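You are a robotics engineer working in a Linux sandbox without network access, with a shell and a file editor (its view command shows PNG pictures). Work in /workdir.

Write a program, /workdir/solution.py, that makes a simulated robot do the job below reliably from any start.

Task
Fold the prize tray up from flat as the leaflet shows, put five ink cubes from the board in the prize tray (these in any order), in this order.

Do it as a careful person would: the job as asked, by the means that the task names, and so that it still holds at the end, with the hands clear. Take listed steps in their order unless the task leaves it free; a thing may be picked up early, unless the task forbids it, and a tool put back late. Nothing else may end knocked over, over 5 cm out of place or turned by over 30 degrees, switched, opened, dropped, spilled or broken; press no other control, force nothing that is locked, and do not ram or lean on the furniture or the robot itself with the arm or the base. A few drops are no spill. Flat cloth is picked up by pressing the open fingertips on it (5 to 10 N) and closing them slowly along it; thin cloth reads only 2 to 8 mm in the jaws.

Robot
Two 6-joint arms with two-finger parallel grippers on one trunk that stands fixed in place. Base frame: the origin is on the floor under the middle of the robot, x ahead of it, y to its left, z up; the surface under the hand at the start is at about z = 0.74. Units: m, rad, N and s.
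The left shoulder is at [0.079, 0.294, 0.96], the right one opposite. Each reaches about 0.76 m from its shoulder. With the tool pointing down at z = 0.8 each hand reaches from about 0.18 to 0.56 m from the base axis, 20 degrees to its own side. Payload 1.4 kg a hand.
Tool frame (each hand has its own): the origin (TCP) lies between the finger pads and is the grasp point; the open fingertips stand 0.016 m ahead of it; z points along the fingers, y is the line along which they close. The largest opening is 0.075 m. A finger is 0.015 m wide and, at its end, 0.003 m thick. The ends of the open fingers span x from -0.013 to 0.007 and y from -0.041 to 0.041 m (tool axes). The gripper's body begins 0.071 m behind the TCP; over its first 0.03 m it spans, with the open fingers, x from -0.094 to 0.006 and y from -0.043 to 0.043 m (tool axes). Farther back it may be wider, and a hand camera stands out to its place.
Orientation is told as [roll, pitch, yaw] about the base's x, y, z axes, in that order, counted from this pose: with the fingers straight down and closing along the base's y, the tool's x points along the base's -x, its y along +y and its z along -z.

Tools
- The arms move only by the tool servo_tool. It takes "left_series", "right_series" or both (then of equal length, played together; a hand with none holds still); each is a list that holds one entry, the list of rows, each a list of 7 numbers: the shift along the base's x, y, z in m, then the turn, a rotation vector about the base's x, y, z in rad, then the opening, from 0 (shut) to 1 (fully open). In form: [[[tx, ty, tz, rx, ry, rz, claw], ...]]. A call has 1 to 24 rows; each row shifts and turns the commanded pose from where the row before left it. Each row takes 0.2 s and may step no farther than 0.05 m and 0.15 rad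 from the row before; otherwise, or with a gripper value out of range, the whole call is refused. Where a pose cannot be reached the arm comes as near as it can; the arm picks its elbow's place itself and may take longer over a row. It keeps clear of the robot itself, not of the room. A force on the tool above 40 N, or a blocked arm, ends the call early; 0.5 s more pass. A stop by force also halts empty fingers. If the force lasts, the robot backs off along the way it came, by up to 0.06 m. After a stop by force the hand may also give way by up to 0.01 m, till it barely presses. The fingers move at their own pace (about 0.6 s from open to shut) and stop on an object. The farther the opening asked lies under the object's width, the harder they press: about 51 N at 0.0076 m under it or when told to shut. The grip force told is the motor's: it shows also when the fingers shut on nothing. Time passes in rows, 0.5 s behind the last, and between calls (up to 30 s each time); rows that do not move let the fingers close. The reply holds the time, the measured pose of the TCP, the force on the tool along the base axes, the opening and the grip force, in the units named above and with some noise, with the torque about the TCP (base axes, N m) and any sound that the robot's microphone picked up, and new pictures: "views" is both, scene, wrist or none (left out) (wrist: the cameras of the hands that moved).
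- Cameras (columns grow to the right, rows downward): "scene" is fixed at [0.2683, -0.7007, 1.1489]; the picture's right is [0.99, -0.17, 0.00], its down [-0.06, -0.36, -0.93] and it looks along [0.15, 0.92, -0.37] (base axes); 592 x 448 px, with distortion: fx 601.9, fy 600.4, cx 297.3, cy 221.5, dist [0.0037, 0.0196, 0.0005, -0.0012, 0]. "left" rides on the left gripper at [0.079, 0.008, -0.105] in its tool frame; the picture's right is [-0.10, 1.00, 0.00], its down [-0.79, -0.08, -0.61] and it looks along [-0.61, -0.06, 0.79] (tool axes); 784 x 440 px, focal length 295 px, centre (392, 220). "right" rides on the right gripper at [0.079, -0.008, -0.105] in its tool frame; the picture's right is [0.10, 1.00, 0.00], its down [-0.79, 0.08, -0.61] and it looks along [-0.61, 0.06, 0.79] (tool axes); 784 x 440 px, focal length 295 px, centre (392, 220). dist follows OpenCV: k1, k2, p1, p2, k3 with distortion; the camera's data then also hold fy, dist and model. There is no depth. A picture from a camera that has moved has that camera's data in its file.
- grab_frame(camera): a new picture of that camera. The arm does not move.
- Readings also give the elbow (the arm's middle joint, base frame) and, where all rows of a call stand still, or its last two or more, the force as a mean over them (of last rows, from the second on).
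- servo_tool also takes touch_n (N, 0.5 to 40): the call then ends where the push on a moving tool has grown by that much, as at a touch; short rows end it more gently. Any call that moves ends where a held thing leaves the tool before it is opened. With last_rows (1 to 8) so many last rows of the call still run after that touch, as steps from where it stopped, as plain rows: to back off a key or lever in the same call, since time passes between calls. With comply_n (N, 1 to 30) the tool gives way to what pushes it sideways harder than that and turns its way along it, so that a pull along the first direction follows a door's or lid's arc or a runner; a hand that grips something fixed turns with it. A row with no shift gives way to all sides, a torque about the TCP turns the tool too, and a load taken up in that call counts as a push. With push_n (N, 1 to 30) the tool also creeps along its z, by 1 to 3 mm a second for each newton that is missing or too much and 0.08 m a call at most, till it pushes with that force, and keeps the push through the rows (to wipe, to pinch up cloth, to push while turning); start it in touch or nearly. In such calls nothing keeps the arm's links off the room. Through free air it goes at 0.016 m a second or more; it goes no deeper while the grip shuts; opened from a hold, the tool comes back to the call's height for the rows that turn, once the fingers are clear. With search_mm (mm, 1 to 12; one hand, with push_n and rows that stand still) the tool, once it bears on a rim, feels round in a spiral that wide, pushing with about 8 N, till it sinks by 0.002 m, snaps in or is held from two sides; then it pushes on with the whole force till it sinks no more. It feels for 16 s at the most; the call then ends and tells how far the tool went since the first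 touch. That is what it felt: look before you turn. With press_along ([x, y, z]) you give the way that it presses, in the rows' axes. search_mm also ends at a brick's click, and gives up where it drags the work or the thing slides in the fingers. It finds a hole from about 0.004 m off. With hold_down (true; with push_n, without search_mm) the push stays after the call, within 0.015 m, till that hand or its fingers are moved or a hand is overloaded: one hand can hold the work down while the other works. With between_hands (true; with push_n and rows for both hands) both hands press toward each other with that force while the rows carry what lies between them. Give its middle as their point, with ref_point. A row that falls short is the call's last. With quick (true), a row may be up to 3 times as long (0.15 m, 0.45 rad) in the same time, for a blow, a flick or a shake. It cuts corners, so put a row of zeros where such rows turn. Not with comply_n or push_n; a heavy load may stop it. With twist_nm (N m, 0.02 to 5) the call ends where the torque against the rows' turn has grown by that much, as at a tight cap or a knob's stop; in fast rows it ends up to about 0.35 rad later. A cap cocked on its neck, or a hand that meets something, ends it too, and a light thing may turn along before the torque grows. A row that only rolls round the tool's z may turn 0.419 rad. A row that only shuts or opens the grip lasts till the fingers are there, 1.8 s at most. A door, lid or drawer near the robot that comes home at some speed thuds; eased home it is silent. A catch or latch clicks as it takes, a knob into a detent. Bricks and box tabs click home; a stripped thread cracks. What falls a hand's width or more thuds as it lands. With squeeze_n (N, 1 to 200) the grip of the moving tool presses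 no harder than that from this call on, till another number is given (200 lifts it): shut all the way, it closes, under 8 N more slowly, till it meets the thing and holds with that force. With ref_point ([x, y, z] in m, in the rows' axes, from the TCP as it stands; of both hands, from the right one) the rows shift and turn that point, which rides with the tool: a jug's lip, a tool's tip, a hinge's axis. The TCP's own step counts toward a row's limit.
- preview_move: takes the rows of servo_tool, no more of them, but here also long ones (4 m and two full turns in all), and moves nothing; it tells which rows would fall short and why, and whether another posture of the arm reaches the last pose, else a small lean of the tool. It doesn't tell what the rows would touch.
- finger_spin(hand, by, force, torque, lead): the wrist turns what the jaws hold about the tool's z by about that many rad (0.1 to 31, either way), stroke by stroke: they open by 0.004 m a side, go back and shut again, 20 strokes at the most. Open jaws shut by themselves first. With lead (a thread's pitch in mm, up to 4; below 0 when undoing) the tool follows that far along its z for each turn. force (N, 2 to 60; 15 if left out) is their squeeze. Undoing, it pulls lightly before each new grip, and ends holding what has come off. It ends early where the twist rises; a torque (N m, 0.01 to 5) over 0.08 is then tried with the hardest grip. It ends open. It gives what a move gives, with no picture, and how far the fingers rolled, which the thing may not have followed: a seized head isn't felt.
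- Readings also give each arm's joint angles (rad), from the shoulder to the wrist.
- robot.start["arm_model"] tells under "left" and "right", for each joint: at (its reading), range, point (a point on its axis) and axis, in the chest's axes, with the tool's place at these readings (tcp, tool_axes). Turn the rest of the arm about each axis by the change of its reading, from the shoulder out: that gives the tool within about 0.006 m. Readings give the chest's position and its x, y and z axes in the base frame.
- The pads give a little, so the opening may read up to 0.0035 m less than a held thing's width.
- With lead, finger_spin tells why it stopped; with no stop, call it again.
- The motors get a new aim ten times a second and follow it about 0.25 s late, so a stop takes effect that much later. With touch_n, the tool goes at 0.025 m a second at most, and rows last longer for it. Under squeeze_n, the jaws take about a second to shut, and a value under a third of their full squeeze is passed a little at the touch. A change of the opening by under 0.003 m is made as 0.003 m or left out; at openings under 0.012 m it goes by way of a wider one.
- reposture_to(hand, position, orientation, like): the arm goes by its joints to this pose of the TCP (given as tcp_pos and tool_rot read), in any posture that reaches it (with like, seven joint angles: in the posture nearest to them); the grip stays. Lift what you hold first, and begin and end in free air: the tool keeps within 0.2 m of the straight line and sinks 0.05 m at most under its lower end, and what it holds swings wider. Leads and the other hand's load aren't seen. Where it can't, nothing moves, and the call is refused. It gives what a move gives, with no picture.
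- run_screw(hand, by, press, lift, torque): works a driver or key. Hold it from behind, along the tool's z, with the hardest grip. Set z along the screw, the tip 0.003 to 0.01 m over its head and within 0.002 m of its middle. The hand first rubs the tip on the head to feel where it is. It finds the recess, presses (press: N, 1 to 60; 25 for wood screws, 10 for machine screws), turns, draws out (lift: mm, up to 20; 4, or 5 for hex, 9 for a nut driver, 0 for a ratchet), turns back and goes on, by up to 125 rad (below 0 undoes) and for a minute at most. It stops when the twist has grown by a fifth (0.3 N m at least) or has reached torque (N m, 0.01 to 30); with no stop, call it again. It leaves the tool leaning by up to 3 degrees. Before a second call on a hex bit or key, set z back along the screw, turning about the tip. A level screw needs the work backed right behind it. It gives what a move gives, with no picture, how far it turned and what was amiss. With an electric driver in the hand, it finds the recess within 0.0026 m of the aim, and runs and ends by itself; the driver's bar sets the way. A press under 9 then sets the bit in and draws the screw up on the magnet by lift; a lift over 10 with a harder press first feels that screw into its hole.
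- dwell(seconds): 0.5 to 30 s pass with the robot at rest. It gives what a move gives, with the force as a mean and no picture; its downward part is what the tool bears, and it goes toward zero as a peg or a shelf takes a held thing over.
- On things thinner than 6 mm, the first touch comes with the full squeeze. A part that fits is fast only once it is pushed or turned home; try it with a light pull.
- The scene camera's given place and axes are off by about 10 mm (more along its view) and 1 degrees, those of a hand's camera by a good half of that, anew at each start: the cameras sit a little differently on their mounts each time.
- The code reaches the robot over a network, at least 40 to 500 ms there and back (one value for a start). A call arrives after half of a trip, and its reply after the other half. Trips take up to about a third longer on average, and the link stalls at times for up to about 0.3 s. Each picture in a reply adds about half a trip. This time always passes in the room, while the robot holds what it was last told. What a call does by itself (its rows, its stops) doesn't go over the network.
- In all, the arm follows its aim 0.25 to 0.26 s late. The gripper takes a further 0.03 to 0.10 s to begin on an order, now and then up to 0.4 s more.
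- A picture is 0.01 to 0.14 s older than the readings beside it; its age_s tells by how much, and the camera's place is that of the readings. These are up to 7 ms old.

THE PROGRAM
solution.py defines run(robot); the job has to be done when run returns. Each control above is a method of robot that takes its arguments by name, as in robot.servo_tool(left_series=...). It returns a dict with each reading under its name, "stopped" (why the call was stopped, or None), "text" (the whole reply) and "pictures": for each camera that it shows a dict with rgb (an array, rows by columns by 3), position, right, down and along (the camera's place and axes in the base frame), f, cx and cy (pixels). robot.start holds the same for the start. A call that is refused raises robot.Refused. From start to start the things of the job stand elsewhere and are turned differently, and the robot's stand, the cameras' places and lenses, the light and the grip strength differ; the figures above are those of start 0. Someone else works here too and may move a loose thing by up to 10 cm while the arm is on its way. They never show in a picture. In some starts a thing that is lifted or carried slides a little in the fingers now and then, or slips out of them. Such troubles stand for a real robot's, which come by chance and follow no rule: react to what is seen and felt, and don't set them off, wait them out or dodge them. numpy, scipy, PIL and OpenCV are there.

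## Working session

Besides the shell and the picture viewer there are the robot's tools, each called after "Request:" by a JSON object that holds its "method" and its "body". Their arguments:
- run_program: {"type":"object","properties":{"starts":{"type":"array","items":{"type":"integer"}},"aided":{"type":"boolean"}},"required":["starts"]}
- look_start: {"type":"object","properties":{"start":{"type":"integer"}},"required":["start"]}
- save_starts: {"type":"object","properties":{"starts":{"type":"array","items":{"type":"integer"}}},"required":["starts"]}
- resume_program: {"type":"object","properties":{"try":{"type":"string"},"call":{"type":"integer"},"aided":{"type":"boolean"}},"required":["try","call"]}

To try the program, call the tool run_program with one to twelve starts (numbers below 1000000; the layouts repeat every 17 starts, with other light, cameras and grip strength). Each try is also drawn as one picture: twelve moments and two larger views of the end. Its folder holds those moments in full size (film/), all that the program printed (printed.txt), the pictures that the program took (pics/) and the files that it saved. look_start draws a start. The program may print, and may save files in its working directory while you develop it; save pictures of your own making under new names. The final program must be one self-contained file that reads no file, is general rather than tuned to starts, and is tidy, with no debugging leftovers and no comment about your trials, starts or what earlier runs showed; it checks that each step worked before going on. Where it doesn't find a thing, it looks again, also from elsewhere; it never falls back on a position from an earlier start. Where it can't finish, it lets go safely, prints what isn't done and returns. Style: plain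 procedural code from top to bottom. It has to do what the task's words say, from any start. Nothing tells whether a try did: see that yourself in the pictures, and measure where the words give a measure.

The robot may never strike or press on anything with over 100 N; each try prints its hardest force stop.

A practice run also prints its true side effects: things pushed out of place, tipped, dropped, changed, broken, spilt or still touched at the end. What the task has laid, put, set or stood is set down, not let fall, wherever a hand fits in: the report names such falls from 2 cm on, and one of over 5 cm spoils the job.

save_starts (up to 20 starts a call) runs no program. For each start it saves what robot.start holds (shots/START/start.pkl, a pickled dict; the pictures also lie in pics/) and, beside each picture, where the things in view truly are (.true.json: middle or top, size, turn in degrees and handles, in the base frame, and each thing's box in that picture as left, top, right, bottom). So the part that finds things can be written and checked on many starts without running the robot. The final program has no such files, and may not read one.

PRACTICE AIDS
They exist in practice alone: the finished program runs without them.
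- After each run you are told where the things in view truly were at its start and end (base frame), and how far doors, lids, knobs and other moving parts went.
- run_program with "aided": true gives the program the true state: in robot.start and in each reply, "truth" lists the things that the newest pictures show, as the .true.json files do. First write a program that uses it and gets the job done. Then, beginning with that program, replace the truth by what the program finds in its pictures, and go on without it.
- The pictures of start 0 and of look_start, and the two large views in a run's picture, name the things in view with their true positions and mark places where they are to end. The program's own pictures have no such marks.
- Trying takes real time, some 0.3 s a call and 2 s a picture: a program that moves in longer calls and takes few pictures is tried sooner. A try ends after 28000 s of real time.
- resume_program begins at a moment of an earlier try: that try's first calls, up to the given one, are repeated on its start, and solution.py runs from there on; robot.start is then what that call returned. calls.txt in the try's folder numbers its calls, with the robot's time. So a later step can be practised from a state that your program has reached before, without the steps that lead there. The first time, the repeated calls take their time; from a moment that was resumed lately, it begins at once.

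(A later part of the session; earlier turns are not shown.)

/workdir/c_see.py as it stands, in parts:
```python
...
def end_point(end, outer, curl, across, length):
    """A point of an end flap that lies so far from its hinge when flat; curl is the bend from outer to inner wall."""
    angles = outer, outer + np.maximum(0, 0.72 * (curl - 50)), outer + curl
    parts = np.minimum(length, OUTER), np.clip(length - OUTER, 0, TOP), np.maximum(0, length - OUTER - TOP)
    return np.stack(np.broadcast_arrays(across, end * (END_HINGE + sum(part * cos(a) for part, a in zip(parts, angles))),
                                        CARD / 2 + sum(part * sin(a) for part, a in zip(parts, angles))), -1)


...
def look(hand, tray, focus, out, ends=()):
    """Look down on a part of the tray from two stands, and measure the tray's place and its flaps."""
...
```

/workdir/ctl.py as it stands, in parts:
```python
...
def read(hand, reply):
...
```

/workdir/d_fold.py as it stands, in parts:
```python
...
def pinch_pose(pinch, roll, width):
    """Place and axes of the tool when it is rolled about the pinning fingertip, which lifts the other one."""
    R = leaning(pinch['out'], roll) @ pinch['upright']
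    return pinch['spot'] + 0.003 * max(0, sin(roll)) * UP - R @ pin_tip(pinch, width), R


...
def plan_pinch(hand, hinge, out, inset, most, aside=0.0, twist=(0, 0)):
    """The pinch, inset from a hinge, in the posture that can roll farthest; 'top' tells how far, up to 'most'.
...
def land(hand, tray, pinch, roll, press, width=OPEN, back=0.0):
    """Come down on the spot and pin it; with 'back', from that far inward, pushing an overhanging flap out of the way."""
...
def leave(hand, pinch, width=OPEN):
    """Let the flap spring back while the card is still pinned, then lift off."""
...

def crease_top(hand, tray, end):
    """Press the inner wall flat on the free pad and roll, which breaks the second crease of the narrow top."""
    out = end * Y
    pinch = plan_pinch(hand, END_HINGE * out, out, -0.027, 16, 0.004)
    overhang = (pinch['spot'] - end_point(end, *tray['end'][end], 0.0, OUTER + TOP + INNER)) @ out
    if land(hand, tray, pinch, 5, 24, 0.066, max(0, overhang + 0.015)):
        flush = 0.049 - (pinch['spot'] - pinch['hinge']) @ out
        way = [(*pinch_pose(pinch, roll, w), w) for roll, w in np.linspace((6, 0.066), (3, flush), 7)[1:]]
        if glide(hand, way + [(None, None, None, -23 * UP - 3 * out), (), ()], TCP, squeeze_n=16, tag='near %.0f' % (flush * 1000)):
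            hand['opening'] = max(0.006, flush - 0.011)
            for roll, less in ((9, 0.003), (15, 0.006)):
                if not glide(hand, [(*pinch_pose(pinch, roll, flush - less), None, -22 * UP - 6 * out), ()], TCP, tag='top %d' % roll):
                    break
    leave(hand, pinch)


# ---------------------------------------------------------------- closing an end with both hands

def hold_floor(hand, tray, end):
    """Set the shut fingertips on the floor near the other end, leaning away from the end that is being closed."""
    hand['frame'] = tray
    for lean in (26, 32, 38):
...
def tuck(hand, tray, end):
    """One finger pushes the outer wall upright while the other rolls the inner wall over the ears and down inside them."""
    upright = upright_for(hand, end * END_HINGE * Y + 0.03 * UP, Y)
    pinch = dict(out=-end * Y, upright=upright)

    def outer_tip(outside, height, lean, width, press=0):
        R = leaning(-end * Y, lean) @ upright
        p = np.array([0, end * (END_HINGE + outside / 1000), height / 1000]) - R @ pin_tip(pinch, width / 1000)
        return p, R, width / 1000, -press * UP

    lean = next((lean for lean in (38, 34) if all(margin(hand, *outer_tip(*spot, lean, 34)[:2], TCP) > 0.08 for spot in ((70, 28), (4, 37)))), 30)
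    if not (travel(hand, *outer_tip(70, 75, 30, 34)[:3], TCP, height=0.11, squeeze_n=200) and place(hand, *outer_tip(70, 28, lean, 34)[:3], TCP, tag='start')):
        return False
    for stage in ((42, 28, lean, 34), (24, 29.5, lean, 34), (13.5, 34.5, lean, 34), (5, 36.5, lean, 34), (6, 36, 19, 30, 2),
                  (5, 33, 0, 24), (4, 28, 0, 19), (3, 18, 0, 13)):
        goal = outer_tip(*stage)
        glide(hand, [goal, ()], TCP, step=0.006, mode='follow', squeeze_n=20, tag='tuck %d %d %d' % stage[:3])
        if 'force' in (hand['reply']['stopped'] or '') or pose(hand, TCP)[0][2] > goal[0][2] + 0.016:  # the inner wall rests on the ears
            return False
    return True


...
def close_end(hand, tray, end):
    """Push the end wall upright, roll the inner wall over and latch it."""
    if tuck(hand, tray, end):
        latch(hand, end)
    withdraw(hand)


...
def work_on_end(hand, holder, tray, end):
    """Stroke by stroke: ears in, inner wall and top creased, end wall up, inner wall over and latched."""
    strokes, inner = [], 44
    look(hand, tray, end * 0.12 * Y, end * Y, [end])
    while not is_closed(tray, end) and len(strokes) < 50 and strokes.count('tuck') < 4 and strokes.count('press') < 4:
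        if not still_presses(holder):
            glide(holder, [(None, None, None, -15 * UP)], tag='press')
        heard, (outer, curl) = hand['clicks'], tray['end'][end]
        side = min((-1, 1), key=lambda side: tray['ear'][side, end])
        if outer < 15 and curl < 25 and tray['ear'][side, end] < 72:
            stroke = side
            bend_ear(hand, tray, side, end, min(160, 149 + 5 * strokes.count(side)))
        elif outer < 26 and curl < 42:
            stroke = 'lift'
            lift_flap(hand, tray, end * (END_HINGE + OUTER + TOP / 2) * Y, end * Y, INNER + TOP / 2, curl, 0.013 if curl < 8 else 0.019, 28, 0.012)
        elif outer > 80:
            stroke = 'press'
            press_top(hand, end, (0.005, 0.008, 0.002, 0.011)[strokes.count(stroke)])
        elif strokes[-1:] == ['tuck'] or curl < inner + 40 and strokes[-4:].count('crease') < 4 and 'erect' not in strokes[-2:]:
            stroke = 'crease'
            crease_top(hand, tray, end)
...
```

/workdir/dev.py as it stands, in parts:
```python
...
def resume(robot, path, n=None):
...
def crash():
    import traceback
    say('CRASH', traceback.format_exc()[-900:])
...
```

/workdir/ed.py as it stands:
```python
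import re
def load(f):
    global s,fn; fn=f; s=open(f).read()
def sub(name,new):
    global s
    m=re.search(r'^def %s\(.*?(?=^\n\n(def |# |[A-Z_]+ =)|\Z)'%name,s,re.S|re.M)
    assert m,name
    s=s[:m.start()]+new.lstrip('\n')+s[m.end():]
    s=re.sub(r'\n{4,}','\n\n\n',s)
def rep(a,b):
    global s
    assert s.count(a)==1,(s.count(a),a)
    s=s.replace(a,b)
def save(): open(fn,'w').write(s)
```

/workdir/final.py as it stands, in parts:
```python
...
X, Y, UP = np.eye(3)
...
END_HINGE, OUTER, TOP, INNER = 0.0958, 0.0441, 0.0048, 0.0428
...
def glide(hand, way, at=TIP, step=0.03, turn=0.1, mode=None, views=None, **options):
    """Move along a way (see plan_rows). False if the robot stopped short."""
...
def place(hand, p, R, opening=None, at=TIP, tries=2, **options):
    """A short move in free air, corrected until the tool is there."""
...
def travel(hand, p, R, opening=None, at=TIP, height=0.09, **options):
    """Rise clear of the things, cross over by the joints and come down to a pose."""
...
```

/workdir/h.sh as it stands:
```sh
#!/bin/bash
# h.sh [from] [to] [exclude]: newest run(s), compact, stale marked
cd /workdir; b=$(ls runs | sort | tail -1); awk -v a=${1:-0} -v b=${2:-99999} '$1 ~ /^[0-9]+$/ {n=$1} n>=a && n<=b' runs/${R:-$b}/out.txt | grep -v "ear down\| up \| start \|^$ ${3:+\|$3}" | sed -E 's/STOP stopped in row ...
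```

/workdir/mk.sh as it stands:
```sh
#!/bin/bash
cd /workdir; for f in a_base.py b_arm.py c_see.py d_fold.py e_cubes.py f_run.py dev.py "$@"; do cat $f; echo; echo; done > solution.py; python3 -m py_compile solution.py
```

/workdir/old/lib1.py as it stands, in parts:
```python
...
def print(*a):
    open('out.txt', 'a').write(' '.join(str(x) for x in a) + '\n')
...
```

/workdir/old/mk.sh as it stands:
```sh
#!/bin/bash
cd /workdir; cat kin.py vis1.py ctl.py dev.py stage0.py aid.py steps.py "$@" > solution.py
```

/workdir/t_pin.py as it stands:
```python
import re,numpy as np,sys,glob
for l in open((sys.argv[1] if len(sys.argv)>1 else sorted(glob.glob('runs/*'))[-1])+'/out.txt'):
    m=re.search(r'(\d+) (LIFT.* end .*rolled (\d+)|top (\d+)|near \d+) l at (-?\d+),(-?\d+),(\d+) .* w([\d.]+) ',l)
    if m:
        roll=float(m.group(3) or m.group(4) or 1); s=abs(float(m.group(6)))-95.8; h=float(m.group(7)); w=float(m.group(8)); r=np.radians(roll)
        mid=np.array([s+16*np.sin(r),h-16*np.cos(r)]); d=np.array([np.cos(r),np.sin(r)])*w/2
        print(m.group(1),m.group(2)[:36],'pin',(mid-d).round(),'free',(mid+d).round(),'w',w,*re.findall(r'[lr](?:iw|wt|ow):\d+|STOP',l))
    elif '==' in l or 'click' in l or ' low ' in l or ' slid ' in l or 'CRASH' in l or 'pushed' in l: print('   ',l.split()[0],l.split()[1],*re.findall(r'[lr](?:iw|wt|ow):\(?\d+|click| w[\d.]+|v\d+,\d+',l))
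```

```bash
cd /workdir; python3 t_pin.py; ./h.sh 365 | grep -v raised | cut -c1-150
```

```text
    347 == liw:(16 v2,10
352 LIFT v3 rest 10.0 end x-0 w66.8 g15  pin [26.  3.] free [72. 27.] w 52.0 liw:58 lwt:8
    355 == liw:(33 v0,34
360 LIFT v0 rest 34.0 end x-0 w52.8 g1 r pin [30.  2.] free [57. 16.] w 30.8 liw:83 lwt:12
    363 == liw:(43 v0,44
    375 == liw:43 low:(54
    387 low  w3.2 liw:14 low:90
    397 == liw:28 low:(77
    400 pushed  w65.6 liw:28 low:47
404 near 22 pin [23.  4.] free [80.  5.] w 57.4 liw:32
405 top 9 pin [26.  3.] free [78. 11.] w 52.4 liw:44
406 top 15 pin [39.  3.] free [76. 14.] w 39.0 liw:48
    409 == liw:(30 low:(12 v12,32
415 LIFT v1 rest 32.0 end x-0 w50.8 g4 r pin [29.  1.] free [58. 17.] w 33.0 liw:82 lwt:11
    418 == liw:(41 low:(12 v10,46
424 near 23 pin [34.  4.] free [73.  4.] w 38.4 liw:54
425 top 9 pin [41.  3.] free [70.  7.] w 29.2 liw:61
426 top 15 pin [34.  7.] free [48. 10.] w 14.4 STOP liw:96 low:3 lwt:4
    429 == liw:(58 low:(12 v10,64
436 near 23 pin [24.  2.] free [49.  2.] w 25.0 liw:82 lwt:6
437 top 9 pin [23.  2.] free [42.  5.] w 19.8 liw:116 lwt:11
438 top 15 pin [28.  2.] free [41.  5.] w 13.2 liw:128
    441 == liw:70 low:(12 v10,76
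447 near 23 pin [24.  2.] free [47.  2.] w 23.8 liw:84 lwt:5
448 top 9 pin [23.  2.] free [42.  5.] w 19.6 liw:119 lwt:8
449 top 15 pin [28.  2.] free [41.  5.] w 13.2 liw:128
    452 == liw:73 low:(12 v12,76
458 near 23 pin [24.  2.] free [47.  2.] w 23.6 liw:84 lwt:4
459 top 9 pin [23.  2.] free [42.  5.] w 19.2 liw:117 lwt:9
460 top 15 pin [25.  1.] free [40.  6.] w 16.0 liw:128
    463 == liw:73 low:(12 v10,78
    475 == liw:55 low:(59
    488 low  w8.8 liw:127 low:90 lwt:40
    494 slid  w6.0 liw:124 low:90 lwt:55
    495 slid  w5.8 liw:124 low:90 lwt:56
    501 slid  w5.8 liw:124 low:90 lwt:55
    502 slid  w6.0 liw:123 low:90 lwt:57
    507 == liw:74 low:(87 lwt:32
    511 pushed  w65.6 liw:61 low:22 lwt:26
515 near 23 pin [24.  2.] free [47.  2.] w 23.8 liw:74 lwt:31
516 top 9 pin [24.  2.] free [42.  5.] w 18.6 liw:58 lwt:66
517 top 15 pin [36.  5.] free [46.  8.] w 10.4 STOP liw:59 lwt:47
    520 == liw:61 low:(13 lwt:(43 v12,104
    534 == liw:35 low:(54 lwt:(33
    550 == liw:50 low:(78 lwt:43
    553 pushed  w65.6 liw:37 low:34 lwt:33
557 near 22 pin [25.  2.] free [48.  2.] w 23.0 liw:46 lwt:40
558 top 9 pin [25.  1.] free [40.  3.] w 15.2 liw:23 lwt:96
559 top 15 pin [25.  2.] free [37.  5.] w 12.6 lwt:119
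    562 == liw:25 low:(13 lwt:(63
    575 == liw:24 low:(33 lwt:46
    592 == liw:39 low:(51 lwt:57
    595 pushed  w66.2 liw:24 low:31 lwt:46
599 near 24 pin [24.  2.] free [47.  2.] w 22.8 liw:33 lwt:55
600 top 9 pin [24.  2.] free [39.  4.] w 15.4 liw:4 lwt:114
601 top 15 pin [25.  2.] free [38.  5.] w 13.2 lwt:119
    604 == liw:24 low:(13 lwt:(66
    616 == liw:22 low:(57 lwt:(48
    631 == liw:37 low:(78 lwt:58
367 gripped e -1,-5,4 F -3,-1,3 w1.4 | lbe:76 lfe:82 liw:67 
373 away e 4,-5,-0 F 0,-1,-0 w50.2 | bw:78 fw:79 lbe:80? lfe:82? liw:43 low:54? 
375 == 393,109,-90 bw:78 fw:79 lbe:76 lfe:82? liw:43 low:54? SEEN w 81 79 [-1: e 0 0 o 0 c 0] [+1: e 82 77 o 42 c 44]
379 tuck 42 28 38 e 4,-1,-2 F 4,2,-2 w34.2 | lbe:76 lfe:82 liw:43 low:31 
380 tuck 24 29 38 e 0,2,1 F -0,1,-0 w34.4 | lbe:77 lfe:82 liw:43 low:49 
381 tuck 13 34 38 e 0,2,-2 F 4,3,-1 w33.6 | lbe:82 lfe:83 liw:33 low:64 
382 tuck 5 36 38 e 0,3,-1 F 4,4,-2 w33.8 | lbe:86 lfe:87 liw:19 low:78 
383 tuck 6 36 19 e -1,1,-3 F -2,2,-2 w29.8 | lbe:86 lfe:87 liw:32 low:79 
384 tuck 5 33 0 e -2,-1,-0 F -4,2,0 w24.0 | lbe:89 lfe:89 liw:32 low:86 
385 tuck 4 28 0 e -1,-0,2 F 0,0,3 w18.6 | lbe:89 lfe:89 liw:30 low:89 
386 tuck 3 18 0 e -0,1,8 F -2,-0,7 w13.2 | lbe:89 lfe:89 liw:26 low:89 
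387 low e -0,5,-0 F -3,0,2 w3.2 | lbe:90 lfe:90 liw:14 low:90 
392 shut 14 e 1,2,5 F 2,1,2 w1.8 | lbe:96 lfe:97 liw:5 low:92 
395 away e 3,1,0 F 2,-1,-2 w26.8 | fw:78 lbe:78 lfe:86? liw:28 low:77? 
397 == 393,109,-90 bw:77 fw:78 lbe:78? lfe:82? liw:28 low:77? SEEN w 80 77 [-1: e 0 0 o 0 c 0] [+1: e 82 79 o 52 c 30]
400 pushed out e 2,-1,1 F 0,-1,2 w65.6 | lbe:76 lfe:82 liw:28 low:47 
404 near 22 e 0,14,2 F -0,9,23 w57.4 | lbe:76 lfe:82 liw:32 
405 top 9 e -0,15,3 F 2,10,20 w52.4 | lbe:80 lfe:82 liw:44 
406 top 15 e -0,22,3 F 1,10,22 w39.0 | lbe:76 lfe:82 liw:48 
409 == 393,109,-90 bw:77 fw:78 lbe:76 lfe:82 liw:30? low:12? v12,32
415 LIFT v1 rest 32.0 end x-0 w50.8 g4 rolled 28 e -1,-5,-4 F -0,7,15 w33.0 | lbe:117 lfe:98 liw:82 lwt:11 
418 == 393,110,-90 bw:83 fw:80 lbe:76 lfe:82 liw:41? low:12? v10,46
424 near 23 e -1,17,1 F 1,7,20 w38.4 | lbe:76 lfe:82 liw:54 
425 top 9 e -2,20,2 F -2,11,20 w29.2 | lbe:76 lfe:82 liw:61 
426 top 15 e -13,7,4 F 1,1,1 w14.4 H1 STOP3 the held thing left th | fw:80 lbe:80 lfe:82 liw:96 low:3 lwt:4 
429 == 392,106,-91 bw:83 fw:80 lbe:76 lfe:82 liw:58? low:12? v10,64
dropped [0.3, -1.7, 0.3]
431 press r at 1,-60,0 e -1,-2,-4 F -1,-1,17 w0.0 | bw:83 fw:80 lbe:76 lfe:82 liw:58? low:12? 
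436 near 23 e 0,-1,-1 F 1,4,22 w25.0 | fw:80 lbe:76 lfe:82 liw:82 lwt:6 
437 top 9 e -0,-3,-1 F 2,7,18 w19.8 | fw:80 lbe:79 lfe:82 liw:116 lwt:11 
438 top 15 e -0,-0,-1 F 4,6,18 w13.2 | fw:80 lbe:81 lfe:82 liw:128 
441 == 392,106,-91 bw:83 fw:80 lbe:76 lfe:82? liw:70 low:12? v10,76
447 near 23 e -0,-1,-1 F 2,5,21 w23.8 | fw:80 lbe:76 lfe:82 liw:84 lwt:5 
448 top 9 e -0,-3,-1 F 0,7,20 w19.6 | fw:80 lbe:78 lfe:82 liw:119 lwt:8 
449 top 15 e -1,0,-1 F 1,7,20 w13.2 | fw:80 lbe:82 lfe:82 liw:128 
452 == 392,106,-91 bw:83 fw:80 lbe:76 lfe:82 liw:73 low:12? v12,76
458 near 23 e 0,-1,-1 F 3,4,22 w23.6 | fw:80 lbe:76 lfe:82 liw:84 lwt:4 
459 top 9 e -0,-3,-1 F 1,7,19 w19.2 | fw:80 lbe:76 lfe:82 liw:117 lwt:9 
460 top 15 e -0,-2,-1 F 0,7,20 w16.0 | fw:80 lbe:86 lfe:83 liw:128 
463 == 392,106,-91 bw:83 fw:80 lbe:76 lfe:82? liw:73 low:12? v10,78
467 gripped e -3,-1,-3 F -2,1,1 w1.2 | lbe:76 lfe:82 liw:76 low:13 
473 away e 6,-2,1 F 0,0,-0 w50.0 | bw:78 fw:78 lbe:81? lfe:82? liw:55 low:59? 
475 == 394,107,-91 bw:78 fw:78 lbe:76 lfe:82? liw:55 low:59? SEEN w 81 80 [-1: e 0 0 o 0 c 0] [+1: e 82 77 o 36 c 58]
STATE tuck1_476 call 476 real 332 cpu 8
480 tuck 42 28 38 e -1,1,-2 F 5,2,-1 w33.6 | lbe:76 lfe:82 liw:112 low:27 lwt:6 
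481 tuck 24 29 38 e 1,10,6 F 1,7,5 w33.6 | lbe:76 lfe:82 liw:98 low:43 lwt:5 
482 tuck 13 34 38 e 1,-14,16 F 1,2,7 w33.2 | lbe:105 lfe:107 liw:68 low:94 
483 tuck 5 36 38 e -3,-2,-14 F -4,-1,5 w33.8 | lbe:90 lfe:89 liw:102 low:89 lwt:5 
484 tuck 6 36 19 e -2,1,-7 F 1,-0,-1 w30.8 | lbe:90 lfe:90 liw:113 low:90 lwt:7 
485 tuck 5 33 0 e -1,-1,4 F -7,0,4 w24.0 | lbe:90 lfe:90 liw:115 low:90 lwt:9 
486 tuck 4 28 0 e -0,-0,6 F -0,0,0 w17.8 H0 STOP3 the held thing left th | lbe:90 lfe:90 liw:120 low:90 lwt:19 
487 tuck 3 18 0 e -0,-1,15 F 3,0,10 w14.0 H1 | lbe:90 lfe:90 liw:123 low:90 lwt:25 
488 low e -0,1,12 F -0,2,8 w8.8 H0 | lbe:90 lfe:90 liw:127 low:90 lwt:40 
493 shut 14 e 0,2,1 F -2,1,2 w5.6 H2 | lbe:90 lfe:90 liw:128 low:91 lwt:51 
494 slid e -2,2,-4 F 1,1,16 w6.0 H1 | lbe:90 lfe:90 liw:124 low:90 lwt:55 
495 slid e -2,2,-3 F 1,-1,17 w5.8 H1 | lbe:90 lfe:90 liw:124 low:90 lwt:56 
500 shut 17 e -1,4,2 F -2,0,1 w5.6 H0 | t1 lbe:90 lfe:90 liw:126 low:91 lwt:53 
501 slid e -1,5,1 F 2,-1,22 w5.8 H1 | lbe:90 lfe:90 liw:124 low:90 lwt:55 
502 slid e -2,4,-5 F 2,-1,19 w6.0 H0 | lbe:90 lfe:90 liw:123 low:90 lwt:57 
505 away e 2,2,3 F 1,-0,-2 w30.8 H1 | lbe:82 lfe:82 liw:74 low:87? lwt:32 
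507 == 395,123,-91 bw:83 fw:81 lbe:82 lfe:82? liw:74 low:87? lwt:32 SEEN w 83 83 [-1: e 0 0 o 0 c 0] [+1: e 132 110 o 48 c 106]
dropped [-0.2, -0.8, 1.1]
509 press r at 0,-73,0 e -3,-3,-7 F 1,-2,18 w0.0 | bw:83 fw:81 lbe:82 lfe:82? liw:74 low:87? lwt:32 
511 pushed out e -1,1,1 F 3,-1,-1 w65.6 | lbe:76 lfe:71 liw:61 low:22 lwt:26 
515 near 23 e 0,-1,-1 F 5,4,22 w23.8 | lbe:76 lfe:71 liw:74 lwt:31 
516 top 9 e -0,-3,-1 F 1,7,19 w18.6 | lbe:77 lfe:71 liw:58 lwt:66 
517 top 15 e -1,7,2 F 1,2,1 w10.4 H1 STOP3 the held thing left th | lbe:76 lfe:72 liw:59 lwt:47 
520 == 394,120,-90 bw:83 fw:73 lbe:76 lfe:82 liw:61 low:13? lwt:43? v12,104
dropped [0.8, -0.3, 1.2]
522 press r at 3,-70,1 e -1,-1,-4 F -0,-0,18 w0.0 | bw:83 fw:73 lbe:76 lfe:82 liw:61 low:13? lwt:43? 
526 gripped e -2,3,-1 F -3,1,1 w1.2 | lbe:76 lfe:82 liw:57 low:13 lwt:42 
532 away e 5,-4,1 F 7,-1,1 w50.4 | bw:78 fw:73 lbe:76 lfe:82? liw:35 low:54? lwt:33 
534 == 396,121,-91 bw:78 fw:73 lbe:76 lfe:82? liw:35 low:54? lwt:33? SEEN w 74 79 [-1: e 0 0 o 0 c 0] [+1: e 83 77 o 32 c 70]
STATE tuck1_535 call 535 real 466 cpu 11
539 tuck 42 28 38 e 1,1,0 F 3,3,-2 w33.6 | lbe:76 lfe:82 liw:56 low:43 lwt:49 
540 tuck 24 29 38 e -0,1,2 F 4,3,-0 w33.6 | lbe:88 lfe:99 liw:56 low:60 lwt:51 
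541 tuck 13 34 38 e -0,1,-2 F 3,3,-1 w33.6 | lbe:91 lfe:104 liw:56 low:66 lwt:49 
542 tuck 5 36 38 e -0,1,-2 F 3,2,-2 w33.6 | lbe:87 lfe:96 liw:49 low:81 lwt:42 
543 tuck 6 36 19 e -0,-5,3 F -1,2,0 w30.6 | lbe:98 lfe:112 liw:52 low:92 lwt:39 
544 tuck 5 33 0 e -0,-5,14 F -6,2,10 w23.8 | lbe:103 lfe:112 liw:63 low:93 lwt:32 
545 tuck 4 28 0 e 0,-4,17 F 2,-0,20 w21.8 | lbe:103 lfe:111 liw:81 low:93 lwt:17 
548 away e 2,1,-4 F 3,-1,-2 w46.6 | lbe:79 lfe:82 liw:50 low:78? lwt:43 
550 == 396,121,-91 bw:79 fw:80 lbe:79? lfe:82? liw:50 low:78? lwt:43 SEEN w 82 80 [-1: e 0 0 o 0 c 0] [+1: e 130 94 o 52 c 92]
553 pushed out e 2,0,1 F 4,-2,-1 w65.6 | lbe:76 lfe:76 liw:37 low:34 lwt:33 
557 near 22 e 1,-1,-1 F 2,5,22 w23.0 | lbe:76 lfe:76 liw:46 lwt:40 
558 top 9 e 1,-3,-1 F 1,6,20 w15.2 | lbe:78 lfe:76 liw:23 lwt:96 
559 top 15 e 0,-3,-1 F 3,7,19 w12.6 | lbe:85 lfe:76 lwt:119 
562 == 396,121,-91 bw:79 fw:73 lbe:76 lfe:79? liw:25 low:13? lwt:63? SEEN w 74 81 [-1: e 0 0 o 0 c 0] [+1: e 80 77 o 6 c 100]
567 gripped e -3,-0,-1 F 2,-0,0 w1.2 | lbe:76 lfe:79 liw:30 low:13 lwt:63 
573 away e -1,-2,-61 F -1,1,-0 w50.2 H0 STOP1 the force on the tool | lbe:76 lfe:82 liw:24 low:33 lwt:46 
575 == 399,122,-92 bw:77 fw:73 lbe:76 lfe:82? liw:24 low:33? lwt:46 SEEN w 74 77 [-1: e 0 0 o 0 c 0] [+1: e 82 77 o 28 c 80]
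dropped [0.8, 1.0, 0.5]
577 press r at 4,-68,1 e -1,-2,-5 F -1,-4,18 w0.0 | bw:77 fw:73 lbe:76 lfe:82? liw:24 low:33? lwt:46 
STATE tuck1_577 call 577 real 557 cpu 13
581 tuck 42 28 38 e -1,-0,-1 F 3,3,-1 w33.6 | lbe:76 lfe:83 liw:40 low:46 lwt:66 
582 tuck 24 29 38 e -0,0,1 F 3,3,-0 w33.6 | lbe:94 lfe:103 liw:39 low:63 lwt:66 
583 tuck 13 34 38 e -0,1,-1 F 4,3,0 w33.6 | lbe:90 lfe:100 liw:39 low:66 lwt:62 
584 tuck 5 36 38 e 0,2,-1 F 4,3,-1 w33.6 | lbe:87 lfe:98 liw:34 low:80 lwt:54 
585 tuck 6 36 19 e -0,-4,3 F -2,1,2 w30.8 | lbe:101 lfe:114 liw:40 low:91 lwt:50 
586 tuck 5 33 0 e 0,-4,13 F -5,1,9 w23.8 | lbe:103 lfe:115 liw:49 low:93 lwt:45 
587 tuck 4 28 0 e 1,-4,17 F 3,-3,21 w21.2 | lbe:105 lfe:115 liw:64 low:93 lwt:34 
590 away e 1,1,-5 F -2,1,-3 w46.4 | lbe:80 lfe:82 liw:39 low:51 lwt:57 
592 == 399,122,-92 bw:80 fw:81 lbe:80? lfe:82? liw:39 low:51? lwt:57 SEEN w 83 80 [-1: e 0 0 o 0 c 0] [+1: e 130 119 o 52 c 96]
595 pushed out e -0,3,-0 F 5,-1,-0 w66.2 | lbe:76 lfe:72 liw:24 low:31 lwt:46 
599 near 24 e 1,-2,-1 F 3,4,22 w22.8 | lbe:76 lfe:72 liw:33 lwt:55 
600 top 9 e 1,-4,-1 F 4,6,19 w15.4 | lbe:79 lfe:72 liw:4 lwt:114 
601 top 15 e 1,-2,-2 F 1,9,20 w13.2 | lbe:83 lfe:73 lwt:119 
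604 == 399,123,-92 bw:80 fw:73 lbe:76 lfe:74? liw:24 low:13? lwt:66? SEEN w 75 80 [-1: e 0 0 o 0 c 0] [+1: e 74 77 o 10 c 98]
608 gripped e -2,2,-5 F 3,-0,1 w1.2 | lbe:76 lfe:74 liw:29 low:14 lwt:66 
614 away e 3,1,5 F 3,-2,1 w49.8 | bw:78 fw:73 lbe:80? lfe:82? liw:22 low:57? lwt:48 
616 == 402,123,-92 bw:78 fw:73 lbe:76 lfe:82? liw:22 low:57? lwt:48? SEEN w 74 77 [-1: e 0 0 o 0 c 0] [+1: e 80 77 o 28 c 80]
STATE tuck1_617 call 617 real 646 cpu 16
620 tuck 42 28 38 e -0,0,-1 F 5,4,-3 w33.6 | lbe:76 lfe:82 liw:38 low:45 lwt:68 
621 tuck 24 29 38 e 0,1,1 F 3,2,0 w33.6 | lbe:92 lfe:102 liw:37 low:60 lwt:68 
622 tuck 13 34 38 e -0,1,-1 F 4,3,-2 w33.8 | lbe:92 lfe:102 liw:38 low:66 lwt:64 
623 tuck 5 36 38 e -1,0,-1 F 0,3,-2 w33.8 | lbe:89 lfe:101 liw:33 low:82 lwt:56 
624 tuck 6 36 19 e -0,-4,4 F 2,1,1 w30.8 | lbe:100 lfe:114 liw:36 low:91 lwt:53 
625 tuck 5 33 0 e -0,-6,13 F -4,1,9 w24.0 | lbe:109 lfe:117 liw:54 low:94 lwt:40 
626 tuck 4 28 0 e 0,-4,16 F 2,-2,20 w21.4 | lbe:108 lfe:115 liw:77 low:94 lwt:22 
629 away e 1,0,-2 F -2,0,-3 w46.0 | lbe:81 lfe:82 liw:37 low:78? lwt:58 
631 == 402,124,-92 bw:81 fw:81 lbe:81? lfe:82? liw:37 low:78? lwt:58 SEEN w 83 80 [-1: e 0 0 o 0 c 0] [+1: e 130 97 o 54 c 92]
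```

```bash
cd /workdir && cat > t_tuck.py <<'E'
import re,glob,sys
for f in sorted(sum([glob.glob('runs/%s_*/out.txt'%a) for a in sys.argv[1:]],[])):
    L=open(f).read().split('\n'); n=0
    for k,l in enumerate(L):
        if l.startswith('STATE tuck'):
            n+=1
            if n>3: continue
            blk=[]
            for x in L[k+1:]:
                if '==' in x or x.startswith('STATE'): break
                blk.append(x)
            st=[x for x in blk if ' tuck ' in x]
            if len(st)<5: print(f[5:16],'short',len(st)); continue
            g=lambda x,p:(re.findall(r'\b'+p+r':\(?(-?\d+)',x) or ['0'])[0]
            e=min('lr',key=lambda e:abs(int(g(st[0],e+'ow'))-45)+(99 if g(st[0],e+'be')=='0' else 0))
            prev=next(x for x in L[k::-1] if '==' in x)
            print(f[5:16],'w',g(prev,'bw'),g(prev,'fw'),'it',g(prev,e+'iw'),g(prev,e+'wt'),'|',' ; '.join('%s,%s o%s T%d'%(g(x,e+'be'),g(x,e+'fe'),g(x,e+'ow'),sum(int(g(x,e+p)) for p in('ow','iw','wt'))) for x in st[1:6]),'|',len(st),'t',[g(x,e+'wt') for x in blk if ' low ' in x],'CLICK' if 'click' in ''.join(blk) else '')
E
python3 t_tuck.py 061 062 063 064 065
```

```text
061_start17 w 77 76 it 26 0 | 76,77 o10 T54 ; 76,77 o10 T54 ; 77,77 o10 T54 ; 76,77 o10 T54 ; 76,77 o10 T54 | 8 t ['0'] 
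061_start17 w 77 76 it 26 41 | 99,100 o75 T173 ; 93,94 o71 T171 ; 88,90 o82 T171 ; 100,102 o92 T189 ; 89,89 o88 T225 | 8 t ['89'] 
061_start17 w 84 81 it 54 55 | 85,93 o66 T175 ; 85,85 o68 T175 ; 88,88 o84 T190 ; 88,91 o85 T194 ; 89,89 o88 T225 | 8 t ['81'] 
061_start19 w 78 78 it 34 27 | 91,92 o74 T173 ; 85,85 o74 T171 ; 87,87 o79 T173 ; 96,98 o90 T188 ; 89,89 o88 T213 | 8 t ['49'] 
061_start19 w 84 81 it 74 35 | 85,88 o67 T177 ; 85,85 o68 T177 ; 88,88 o84 T191 ; 88,88 o81 T193 ; 89,89 o86 T219 | 8 t ['58'] 
061_start19 w 84 81 it 75 35 | 84,86 o62 T172 ; 85,84 o66 T174 ; 88,88 o82 T189 ; 88,93 o84 T192 ; 89,89 o87 T223 | 8 t ['58'] 
061_start22 w 80 80 it 32 27 | 86,87 o77 T177 ; 85,85 o72 T173 ; 87,87 o80 T172 ; 92,88 o85 T190 ; 89,89 o88 T226 | 8 t ['72'] CLICK
061_start22 w 88 87 it 32 35 | 88,87 o64 T172 ; 88,87 o63 T169 ; 89,89 o80 T172 ; 88,88 o76 T193 ; 89,89 o84 T216 | 8 t ['79'] 
061_start22 w 88 87 it 55 47 | 88,88 o70 T179 ; 88,87 o66 T170 ; 89,89 o79 T181 ; 89,88 o77 T197 ; 89,89 o86 T225 | 8 t ['74'] CLICK
061_start31 w 81 79 it 34 30 | 83,86 o62 T166 ; 84,85 o65 T169 ; 87,86 o78 T170 ; 89,94 o86 T186 ; 89,89 o88 T219 | 8 t ['71'] CLICK
061_start31 w 88 87 it 32 34 | 87,86 o57 T165 ; 88,87 o64 T166 ; 89,89 o81 T172 ; 89,89 o80 T194 ; 89,89 o86 T223 | 8 t ['78'] CLICK
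061_start32 w 77 78 it 33 30 | 100,96 o76 T175 ; 94,91 o75 T174 ; 87,87 o80 T173 ; 94,93 o88 T188 ; 92,92 o90 T208 | 8 t ['46'] CLICK
061_start32 w 87 87 it 34 30 | 87,87 o63 T172 ; 87,87 o65 T168 ; 89,89 o82 T170 ; 88,88 o79 T195 ; 89,89 o85 T221 | 8 t ['71'] CLICK
062_start34 w 79 76 it 35 22 | 87,93 o78 T174 ; 87,87 o80 T174 ; 87,87 o80 T172 ; 91,98 o90 T188 ; 89,90 o89 T216 | 8 t ['53'] 
062_start34 w 84 81 it 74 30 | 87,95 o74 T181 ; 86,85 o69 T176 ; 88,88 o83 T187 ; 89,92 o85 T193 ; 89,89 o88 T223 | 8 t ['54'] 
062_start34 w 84 81 it 75 30 | 86,88 o70 T177 ; 85,84 o68 T174 ; 88,88 o84 T189 ; 88,91 o84 T193 ; 89,89 o88 T223 | 8 t ['54'] 
062_start35 w 77 80 it 22 0 | 76,82 o9 T50 ; 76,82 o9 T50 ; 76,85 o9 T50 ; 76,82 o9 T50 ; 76,82 o9 T50 | 8 t ['0'] 
062_start35 w 77 79 it 28 33 | 92,86 o72 T171 ; 90,85 o72 T170 ; 89,86 o77 T171 ; 106,97 o90 T186 ; 108,99 o92 T193 | 8 t ['72'] CLICK
062_start35 w 87 87 it 36 22 | 88,87 o68 T177 ; 87,87 o66 T170 ; 88,88 o78 T172 ; 89,89 o83 T197 ; 89,89 o86 T220 | 8 t ['59'] 
062_start38 w 77 77 it 21 0 | 74,78 o10 T51 ; 74,78 o10 T51 ; 74,78 o10 T51 ; 74,78 o10 T51 ; 74,78 o10 T51 | 8 t ['0'] 
062_start38 w 77 76 it 32 27 | 86,91 o72 T170 ; 84,86 o71 T168 ; 87,87 o80 T166 ; 91,96 o89 T184 ; 92,96 o91 T197 | 8 t ['39'] 
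062_start38 w 84 80 it 73 36 | 83,80 o54 T164 ; 85,84 o67 T172 ; 88,88 o84 T189 ; 88,92 o83 T188 ; 89,89 o87 T219 | 8 t ['58'] 
062_start40 w 79 76 it 36 22 | 85,86 o74 T169 ; 86,86 o77 T170 ; 86,86 o77 T169 ; 90,100 o88 T181 ; 100,104 o93 T192 | 8 t [] 
062_start40 w 80 80 it 48 27 | 88,88 o85 T173 ; 88,88 o85 T172 ; 87,87 o80 T168 ; 89,93 o86 T188 ; 89,89 o88 T223 | 8 t ['56'] 
062_start40 w 84 80 it 74 29 | 87,89 o77 T184 ; 86,85 o72 T179 ; 87,87 o79 T182 ; 88,90 o82 T189 ; 89,89 o88 T223 | 8 t ['53'] 
062_start41 w 78 79 it 33 28 | 84,84 o70 T169 ; 84,84 o68 T168 ; 86,86 o75 T168 ; 96,90 o87 T186 ; 89,89 o88 T208 | 8 t ['42'] 
062_start41 w 84 82 it 69 38 | 84,82 o56 T165 ; 85,84 o65 T172 ; 87,86 o76 T182 ; 89,94 o85 T192 ; 89,89 o88 T225 | 8 t ['62'] 
062_start41 w 84 82 it 69 38 | 84,82 o57 T167 ; 85,84 o66 T173 ; 87,87 o79 T185 ; 88,93 o83 T190 ; 89,89 o87 T224 | 8 t ['63'] 
062_start42 w 77 78 it 21 0 | 78,76 o19 T35 ; 78,76 o19 T35 ; 78,76 o19 T35 ; 78,76 o19 T35 ; 78,76 o19 T35 | 8 t ['0'] 
062_start42 w 76 76 it 21 0 | 78,76 o10 T54 ; 78,76 o10 T54 ; 78,76 o10 T54 ; 78,76 o10 T54 ; 78,76 o10 T54 | 8 t ['0'] 
062_start42 w 76 80 it 28 36 | 97,86 o74 T170 ; 92,85 o72 T169 ; 88,87 o79 T170 ; 103,93 o90 T186 ; 103,97 o92 T197 | 8 t ['72'] CLICK
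062_start44 w 80 75 it 28 36 | 85,95 o73 T168 ; 85,92 o72 T167 ; 87,91 o78 T167 ; 95,109 o91 T181 ; 105,110 o93 T190 | 8 t [] 
062_start44 w 80 79 it 51 37 | 87,95 o78 T177 ; 86,85 o73 T172 ; 87,87 o80 T170 ; 89,95 o88 T185 ; 89,89 o88 T216 | 8 t ['60'] CLICK
062_start44 w 87 86 it 30 32 | 87,87 o66 T174 ; 87,87 o63 T168 ; 89,88 o80 T168 ; 88,88 o78 T194 ; 89,89 o84 T216 | 8 t ['73'] CLICK
062_start45 w 77 77 it 28 0 | 79,76 o49 T77 ; 81,81 o62 T90 ; 87,87 o79 T99 ; 89,89 o86 T107 ; 89,89 o88 T108 | 8 t ['-5'] 
062_start45 w 77 76 it 24 0 | 79,77 o51 T73 ; 82,82 o66 T88 ; 86,86 o78 T98 ; 87,87 o82 T99 ; 89,89 o88 T105 | 8 t ['-3'] 
062_start45 w 76 76 it 22 0 | 79,77 o51 T72 ; 82,82 o65 T86 ; 86,86 o79 T98 ; 87,87 o81 T97 ; 88,88 o86 T102 | 8 t ['-4'] 
062_start46 w 77 77 it 31 26 | 91,89 o80 T175 ; 87,87 o79 T173 ; 86,86 o79 T171 ; 97,96 o89 T185 ; 97,96 o91 T198 | 8 t ['56'] 
062_start46 w 84 81 it 74 32 | 85,84 o65 T175 ; 85,84 o66 T172 ; 88,88 o82 T188 ; 88,90 o84 T193 ; 89,89 o88 T222 | 8 t ['53'] 
062_start46 w 84 81 it 75 32 | 84,84 o62 T171 ; 85,84 o66 T173 ; 88,87 o80 T186 ; 88,91 o84 T191 ; 89,89 o88 T224 | 8 t ['54'] 
062_start50 w 76 78 it 23 0 | 76,78 o10 T31 ; 76,78 o10 T31 ; 76,78 o10 T31 ; 76,78 o10 T31 ; 76,78 o10 T31 | 8 t ['0'] 
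062_start50 w 75 78 it 23 0 | 76,78 o0 T139 ; 80,80 o12 T155 ; 84,84 o17 T162 ; 80,80 o13 T154 ; 76,78 o13 T91 | 8 t ['0'] 
062_start50 w 75 77 it 54 0 | 99,86 o78 T177 ; 86,86 o77 T175 ; 86,86 o78 T174 ; 102,92 o91 T190 ; 102,94 o91 T193 | 8 t ['54'] 
063_start35 w 78 79 it 28 33 | 95,88 o73 T173 ; 91,86 o74 T172 ; 87,87 o79 T172 ; 98,92 o89 T186 ; 93,93 o91 T210 | 8 t ['72'] 
064_start35 w 78 79 it 26 39 | 92,86 o69 T169 ; 92,87 o71 T171 ; 87,87 o81 T170 ; 97,92 o88 T186 ; 91,91 o90 T214 | 8 t ['72'] CLICK
065_start35 w 78 78 it 55 0 | 76,82 o43 T146 ; 105,107 o94 T162 ; 90,89 o89 T196 ; 90,90 o90 T210 ; 90,90 o90 T214 | 8 t ['40'] 
065_start35 w 78 73 it 35 33 | 88,99 o60 T167 ; 91,104 o66 T171 ; 87,96 o81 T172 ; 98,112 o92 T183 ; 103,112 o93 T188 | 7 t [] 
065_start35 w 77 73 it 24 46 | 94,103 o63 T168 ; 90,100 o66 T167 ; 87,98 o80 T168 ; 101,114 o91 T181 ; 103,115 o93 T187 | 7 t [] 
```

```bash
cd /workdir && python3 - <<'E'
exec(open('ed.py').read())
load('d_fold.py')
sub('crease_top','''
def crease_top(hand, tray, end):
    """Press the inner wall flat on the free pad and roll, which breaks the second crease of the narrow top.

    False if the inner wall was still too low to slide up the pad.
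    """
    out, slid = end * Y, True
    pinch = plan_pinch(hand, END_HINGE * out, out, -0.027, 16, -0.003)
    overhang = (pinch['spot'] - end_point(end, *tray['end'][end], 0.0, OUTER + TOP + INNER)) @ out
    if land(hand, tray, pinch, 5, 24, 0.066, max(0, overhang + 0.015)):
        flush = 0.049 - (pinch['spot'] - pinch['hinge']) @ out
        way = [(*pinch_pose(pinch, roll, w), w) for roll, w in np.linspace((6, 0.066), (2, flush + 0.004), 7)[1:]]
        slid = not glide(hand, way + [(), ()], TCP, squeeze_n=12, tag='near %.0f' % (flush * 1000)) or hand['width'] < flush + 0.011
        hand['opening'] = max(0.006, flush - 0.011)
        for roll, less, inward in ((0, 0.001, 3), (9, 0.003, 6), (15, 0.006, 6)):
            if not (slid and hand['push'][2] < -1 and glide(hand, [(*pinch_pose(pinch, roll, flush - less), None, -23 * UP - inward * out), (), ()],
                                                            TCP, squeeze_n=16, tag='top %d' % roll)):
                break
    leave(hand, pinch)
    return slid
''')
rep("    strokes, inner = [], 44\n","    strokes, inner, steep = [], 44, 42\n")
rep("outer < 26 and curl < 42:","outer < 26 and curl < steep:")
rep("            crease_top(hand, tray, end)\n","            steep = steep if crease_top(hand, tray, end) else min(54, curl + 4)\n")
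rep("""((70, 28), (4, 37))""","""((70, 28), (7, 37))""")
rep("""    for stage in ((42, 28, lean, 34), (24, 29.5, lean, 34), (13.5, 34.5, lean, 34), (5, 36.5, lean, 34), (6, 36, 19, 30, 2),
                  (5, 33, 0, 24), (4, 28, 0, 19), (3, 18, 0, 13)):""","""    for stage in ((42, 28, lean, 40), (24, 29.5, lean, 40), (13.5, 34.5, lean, 38), (8, 36, lean, 35), (11, 34, 22, 31, 2),
                  (11, 32, 10, 26, 2), (6, 30, 0, 21), (4, 26, 0, 17), (3, 18, 0, 13)):""")
rep("travel(hand, *outer_tip(70, 75, 30, 34)[:3], TCP, height=0.11, squeeze_n=200) and place(hand, *outer_tip(70, 28, lean, 34)[:3]","travel(hand, *outer_tip(75, 75, 30, 40)[:3], TCP, height=0.11, squeeze_n=200) and place(hand, *outer_tip(75, 28, lean, 40)[:3]")
rep("outer_tip(*spot, lean, 34)[:2], TCP) > 0.08 for spot in ((70, 28), (7, 37))","outer_tip(*spot, lean, 40)[:2], TCP) > 0.08 for spot in ((75, 28), (7, 37))")
save()
E
cat > x9.py <<'E'
def run(robot):
    left, right, tray = resume(robot, '/workdir/runs/065_start35/tuck1_535.pkl')
    try:
        close_end(left, tray, 1); look(left, tray, 0.12 * Y, Y, [1])
    except ValueError: crash()
E
./mk.sh x9.py; sed -n '533,537p' runs/065_start35/calls.txt
```

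```text
533 1294.9 s servo_tool
534 1297.6 s servo_tool
535 1299.8 s dwell
536 1302.4 s servo_tool
537 1303.9 s servo_tool
```

Request:
{"method": "resume_program", "body": {"try": "065_start35", "call": 535, "aided": true}}

```text
start 35: the program ran to its end; ended at 1331 s after 16 calls; force stops 0; side effects: prize tray is still touched; picture: runs/066_start35/film.png
truly, at the start (base frame, m): prize tray middle [0.468, 0.127, 0.741], turned -110.0 degrees; ink cube middle [0.38, -0.225, 0.76], turned -102.0 degrees; prize tray inside top [0.471, 0.126, 0.742], turned -110.0 degrees; ink cube middle [0.469, -0.158, 0.76], turned -101.0 degrees; ink cube middle [0.39, -0.147, 0.76], turned -94.0 degrees; ink cube middle [0.544, -0.207, 0.76], turned -93.0 degrees; ink cube middle [0.459, -0.235, 0.76], turned -95.0 degrees; prize tray right front ear middle [0.347, 0.042, 0.741], turned to 0.0 degrees (shut 90.0, open 0.0); prize tray front wall middle [0.387, 0.157, 0.741], turned to 0.0 degrees (shut 90.0, open 0.0); board middle [0.464, -0.196, 0.745], turned -97.0 degrees; prize tray right outer wall middle [0.428, 0.017, 0.741], turned to 0.0 degrees (shut 90.0, open 0.0); prize tray right wall top middle [0.419, -0.006, 0.741], turned to 0.0 degrees (shut 90.0, open 0.0); prize tray right inner wall middle [0.411, -0.029, 0.741], turned to 0.0 degrees (shut 90.0, open 0.0); prize tray right back ear middle [0.506, -0.015, 0.741], turned to 0.0 degrees (shut 90.0, open 0.0); prize tray left front ear middle [0.43, 0.27, 0.741], turned to 0.0 degrees (shut 90.0, open 0.0); prize tray back wall middle [0.548, 0.098, 0.741], turned to 0.0 degrees (shut 90.0, open 0.0)
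truly, at the end (base frame, m): prize tray middle [0.396, 0.121, 0.741], turned -91.0 degrees; ink cube middle [0.38, -0.225, 0.76], turned -102.0 degrees; prize tray inside top [0.4, 0.121, 0.742], turned -91.0 degrees; ink cube middle [0.39, -0.147, 0.76], turned -94.0 degrees; ink cube middle [0.544, -0.207, 0.76], turned -93.0 degrees; ink cube middle [0.459, -0.235, 0.76], turned -95.0 degrees; prize tray right outer wall middle [0.394, 0.003, 0.741], turned to 0.8 degrees (shut 90.0, open 0.0); prize tray right wall top middle [0.394, -0.021, 0.742], turned to 1.0 degrees (shut 90.0, open 0.0); prize tray right front ear middle [0.327, 0.001, 0.761], turned to -0.6 degrees (shut 90.0, open 0.0); prize tray right back ear middle [0.461, -0.001, 0.761], turned to -0.4 degrees (shut 90.0, open 0.0); prize tray right inner wall middle [0.393, -0.045, 0.743], turned to 0.7 degrees (shut 90.0, open 0.0); prize tray left inner wall middle [0.398, 0.228, 0.794], turned to 50.3 degrees (shut 90.0, open 0.0); prize tray front wall middle [0.329, 0.122, 0.763], turned to 81.1 degrees (shut 90.0, open 0.0); prize tray back wall middle [0.464, 0.12, 0.763], turned to 79.1 degrees (shut 90.0, open 0.0); prize tray left wall top middle [0.398, 0.244, 0.778], turned to 38.6 degrees (shut 90.0, open 0.0); prize tray left back ear middle [0.438, 0.219, 0.766], turned to 79.1 degrees (shut 90.0, open 0.0)
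truly, parts that move: prize tray right front ear turns from 90 (shut) to 0 (open) degrees: 0 at the start, -1.1 to 0 on the way, -0.6 at the end; prize tray front wall turns from 90 (shut) to 0 (open) degrees: 0 at the start, 0 to 83.6 on the way, 81.1 at the end; prize tray right outer wall turns from 90 (shut) to 0 (open) degrees: 0 at the start, 0 to 1.6 on the way, 0.8 at the end; prize tray right wall top turns from 90 (shut) to 0 (open) degrees: 0 at the start, -0.1 to 1.1 on the way, 1 at the end; prize tray right inner wall turns from 90 (shut) to 0 (open) degrees: 0 at the start, -0.1 to 0.8 on the way, 0.7 at the end; prize tray right back ear turns from 90 (shut) to 0 (open) degrees: 0 at the start, -0.8 to 0 on the way, -0.4 at the end; prize tray left front ear turns from 90 (shut) to 0 (open) degrees: 0 at the start, 0 to 114.6 on the way, 82 at the end; prize tray back wall turns from 90 (shut) to 0 (open) degrees: 0 at the start, 0 to 83.3 on the way, 79.1 at the end
```

```bash
cd /workdir; ./h.sh 0 | cut -c1-150
```

```text
539 tuck 42 28 38 e 0,1,0 F 3,2,-1 w39.6 | lbe:76 lfe:82 liw:55 low:45 lwt:49 
540 tuck 24 29 38 e 0,1,1 F 4,2,-0 w39.6 | lbe:83 lfe:93 liw:57 low:55 lwt:50 
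541 tuck 13 34 38 e -0,3,-2 F 4,2,-1 w39.6 | lbe:83 lfe:95 liw:57 low:62 lwt:47 
542 tuck 8 36 38 e -0,1,-0 F -0,1,-3 w36.8 | lbe:86 lfe:93 liw:50 low:75 lwt:43 
543 tuck 11 34 22 e -0,-7,4 F 3,1,1 w30.8 | lbe:91 lfe:110 liw:52 low:88 lwt:40 
544 tuck 11 32 10 e 0,-9,10 F -0,0,10 w26.4 | lbe:101 lfe:115 liw:63 low:93 lwt:32 
545 tuck 6 30 0 e 0,-5,15 F -4,-1,17 w23.2 | lbe:102 lfe:114 liw:75 low:93 lwt:23 
546 tuck 4 26 0 e -0,-3,17 F -1,-3,27 w22.0 | lbe:100 lfe:112 liw:90 low:93 lwt:11 
549 away e -2,2,-5 F 3,-1,-2 w47.2 | lbe:79 lfe:82 liw:50 low:51 lwt:39 
551 == 396,121,-91 bw:79 fw:81 lbe:79? lfe:82? liw:50 low:51? lwt:39 SEEN w 83 80 [-1: e 0 0 o 0 c 0] [+1: e 88 88 o 50 c 90]
```

```bash
cd /workdir && python3 - <<'E'
exec(open('ed.py').read())
load('d_fold.py')
rep("return p, R, width / 1000, -press * UP\n","return p, R, width / 1000, press * (0.6 * end * Y - UP)\n")
rep("""(8, 36, lean, 35), (11, 34, 22, 31, 2),
                  (11, 32, 10, 26, 2), (6, 30, 0, 21)""","""(9, 36, lean, 35), (11, 34, 22, 31, 3.5),
                  (11, 32, 10, 26, 1.5), (6, 30, 0, 21)""")
save()
E
./mk.sh x9.py
```

```text
(no output)
```

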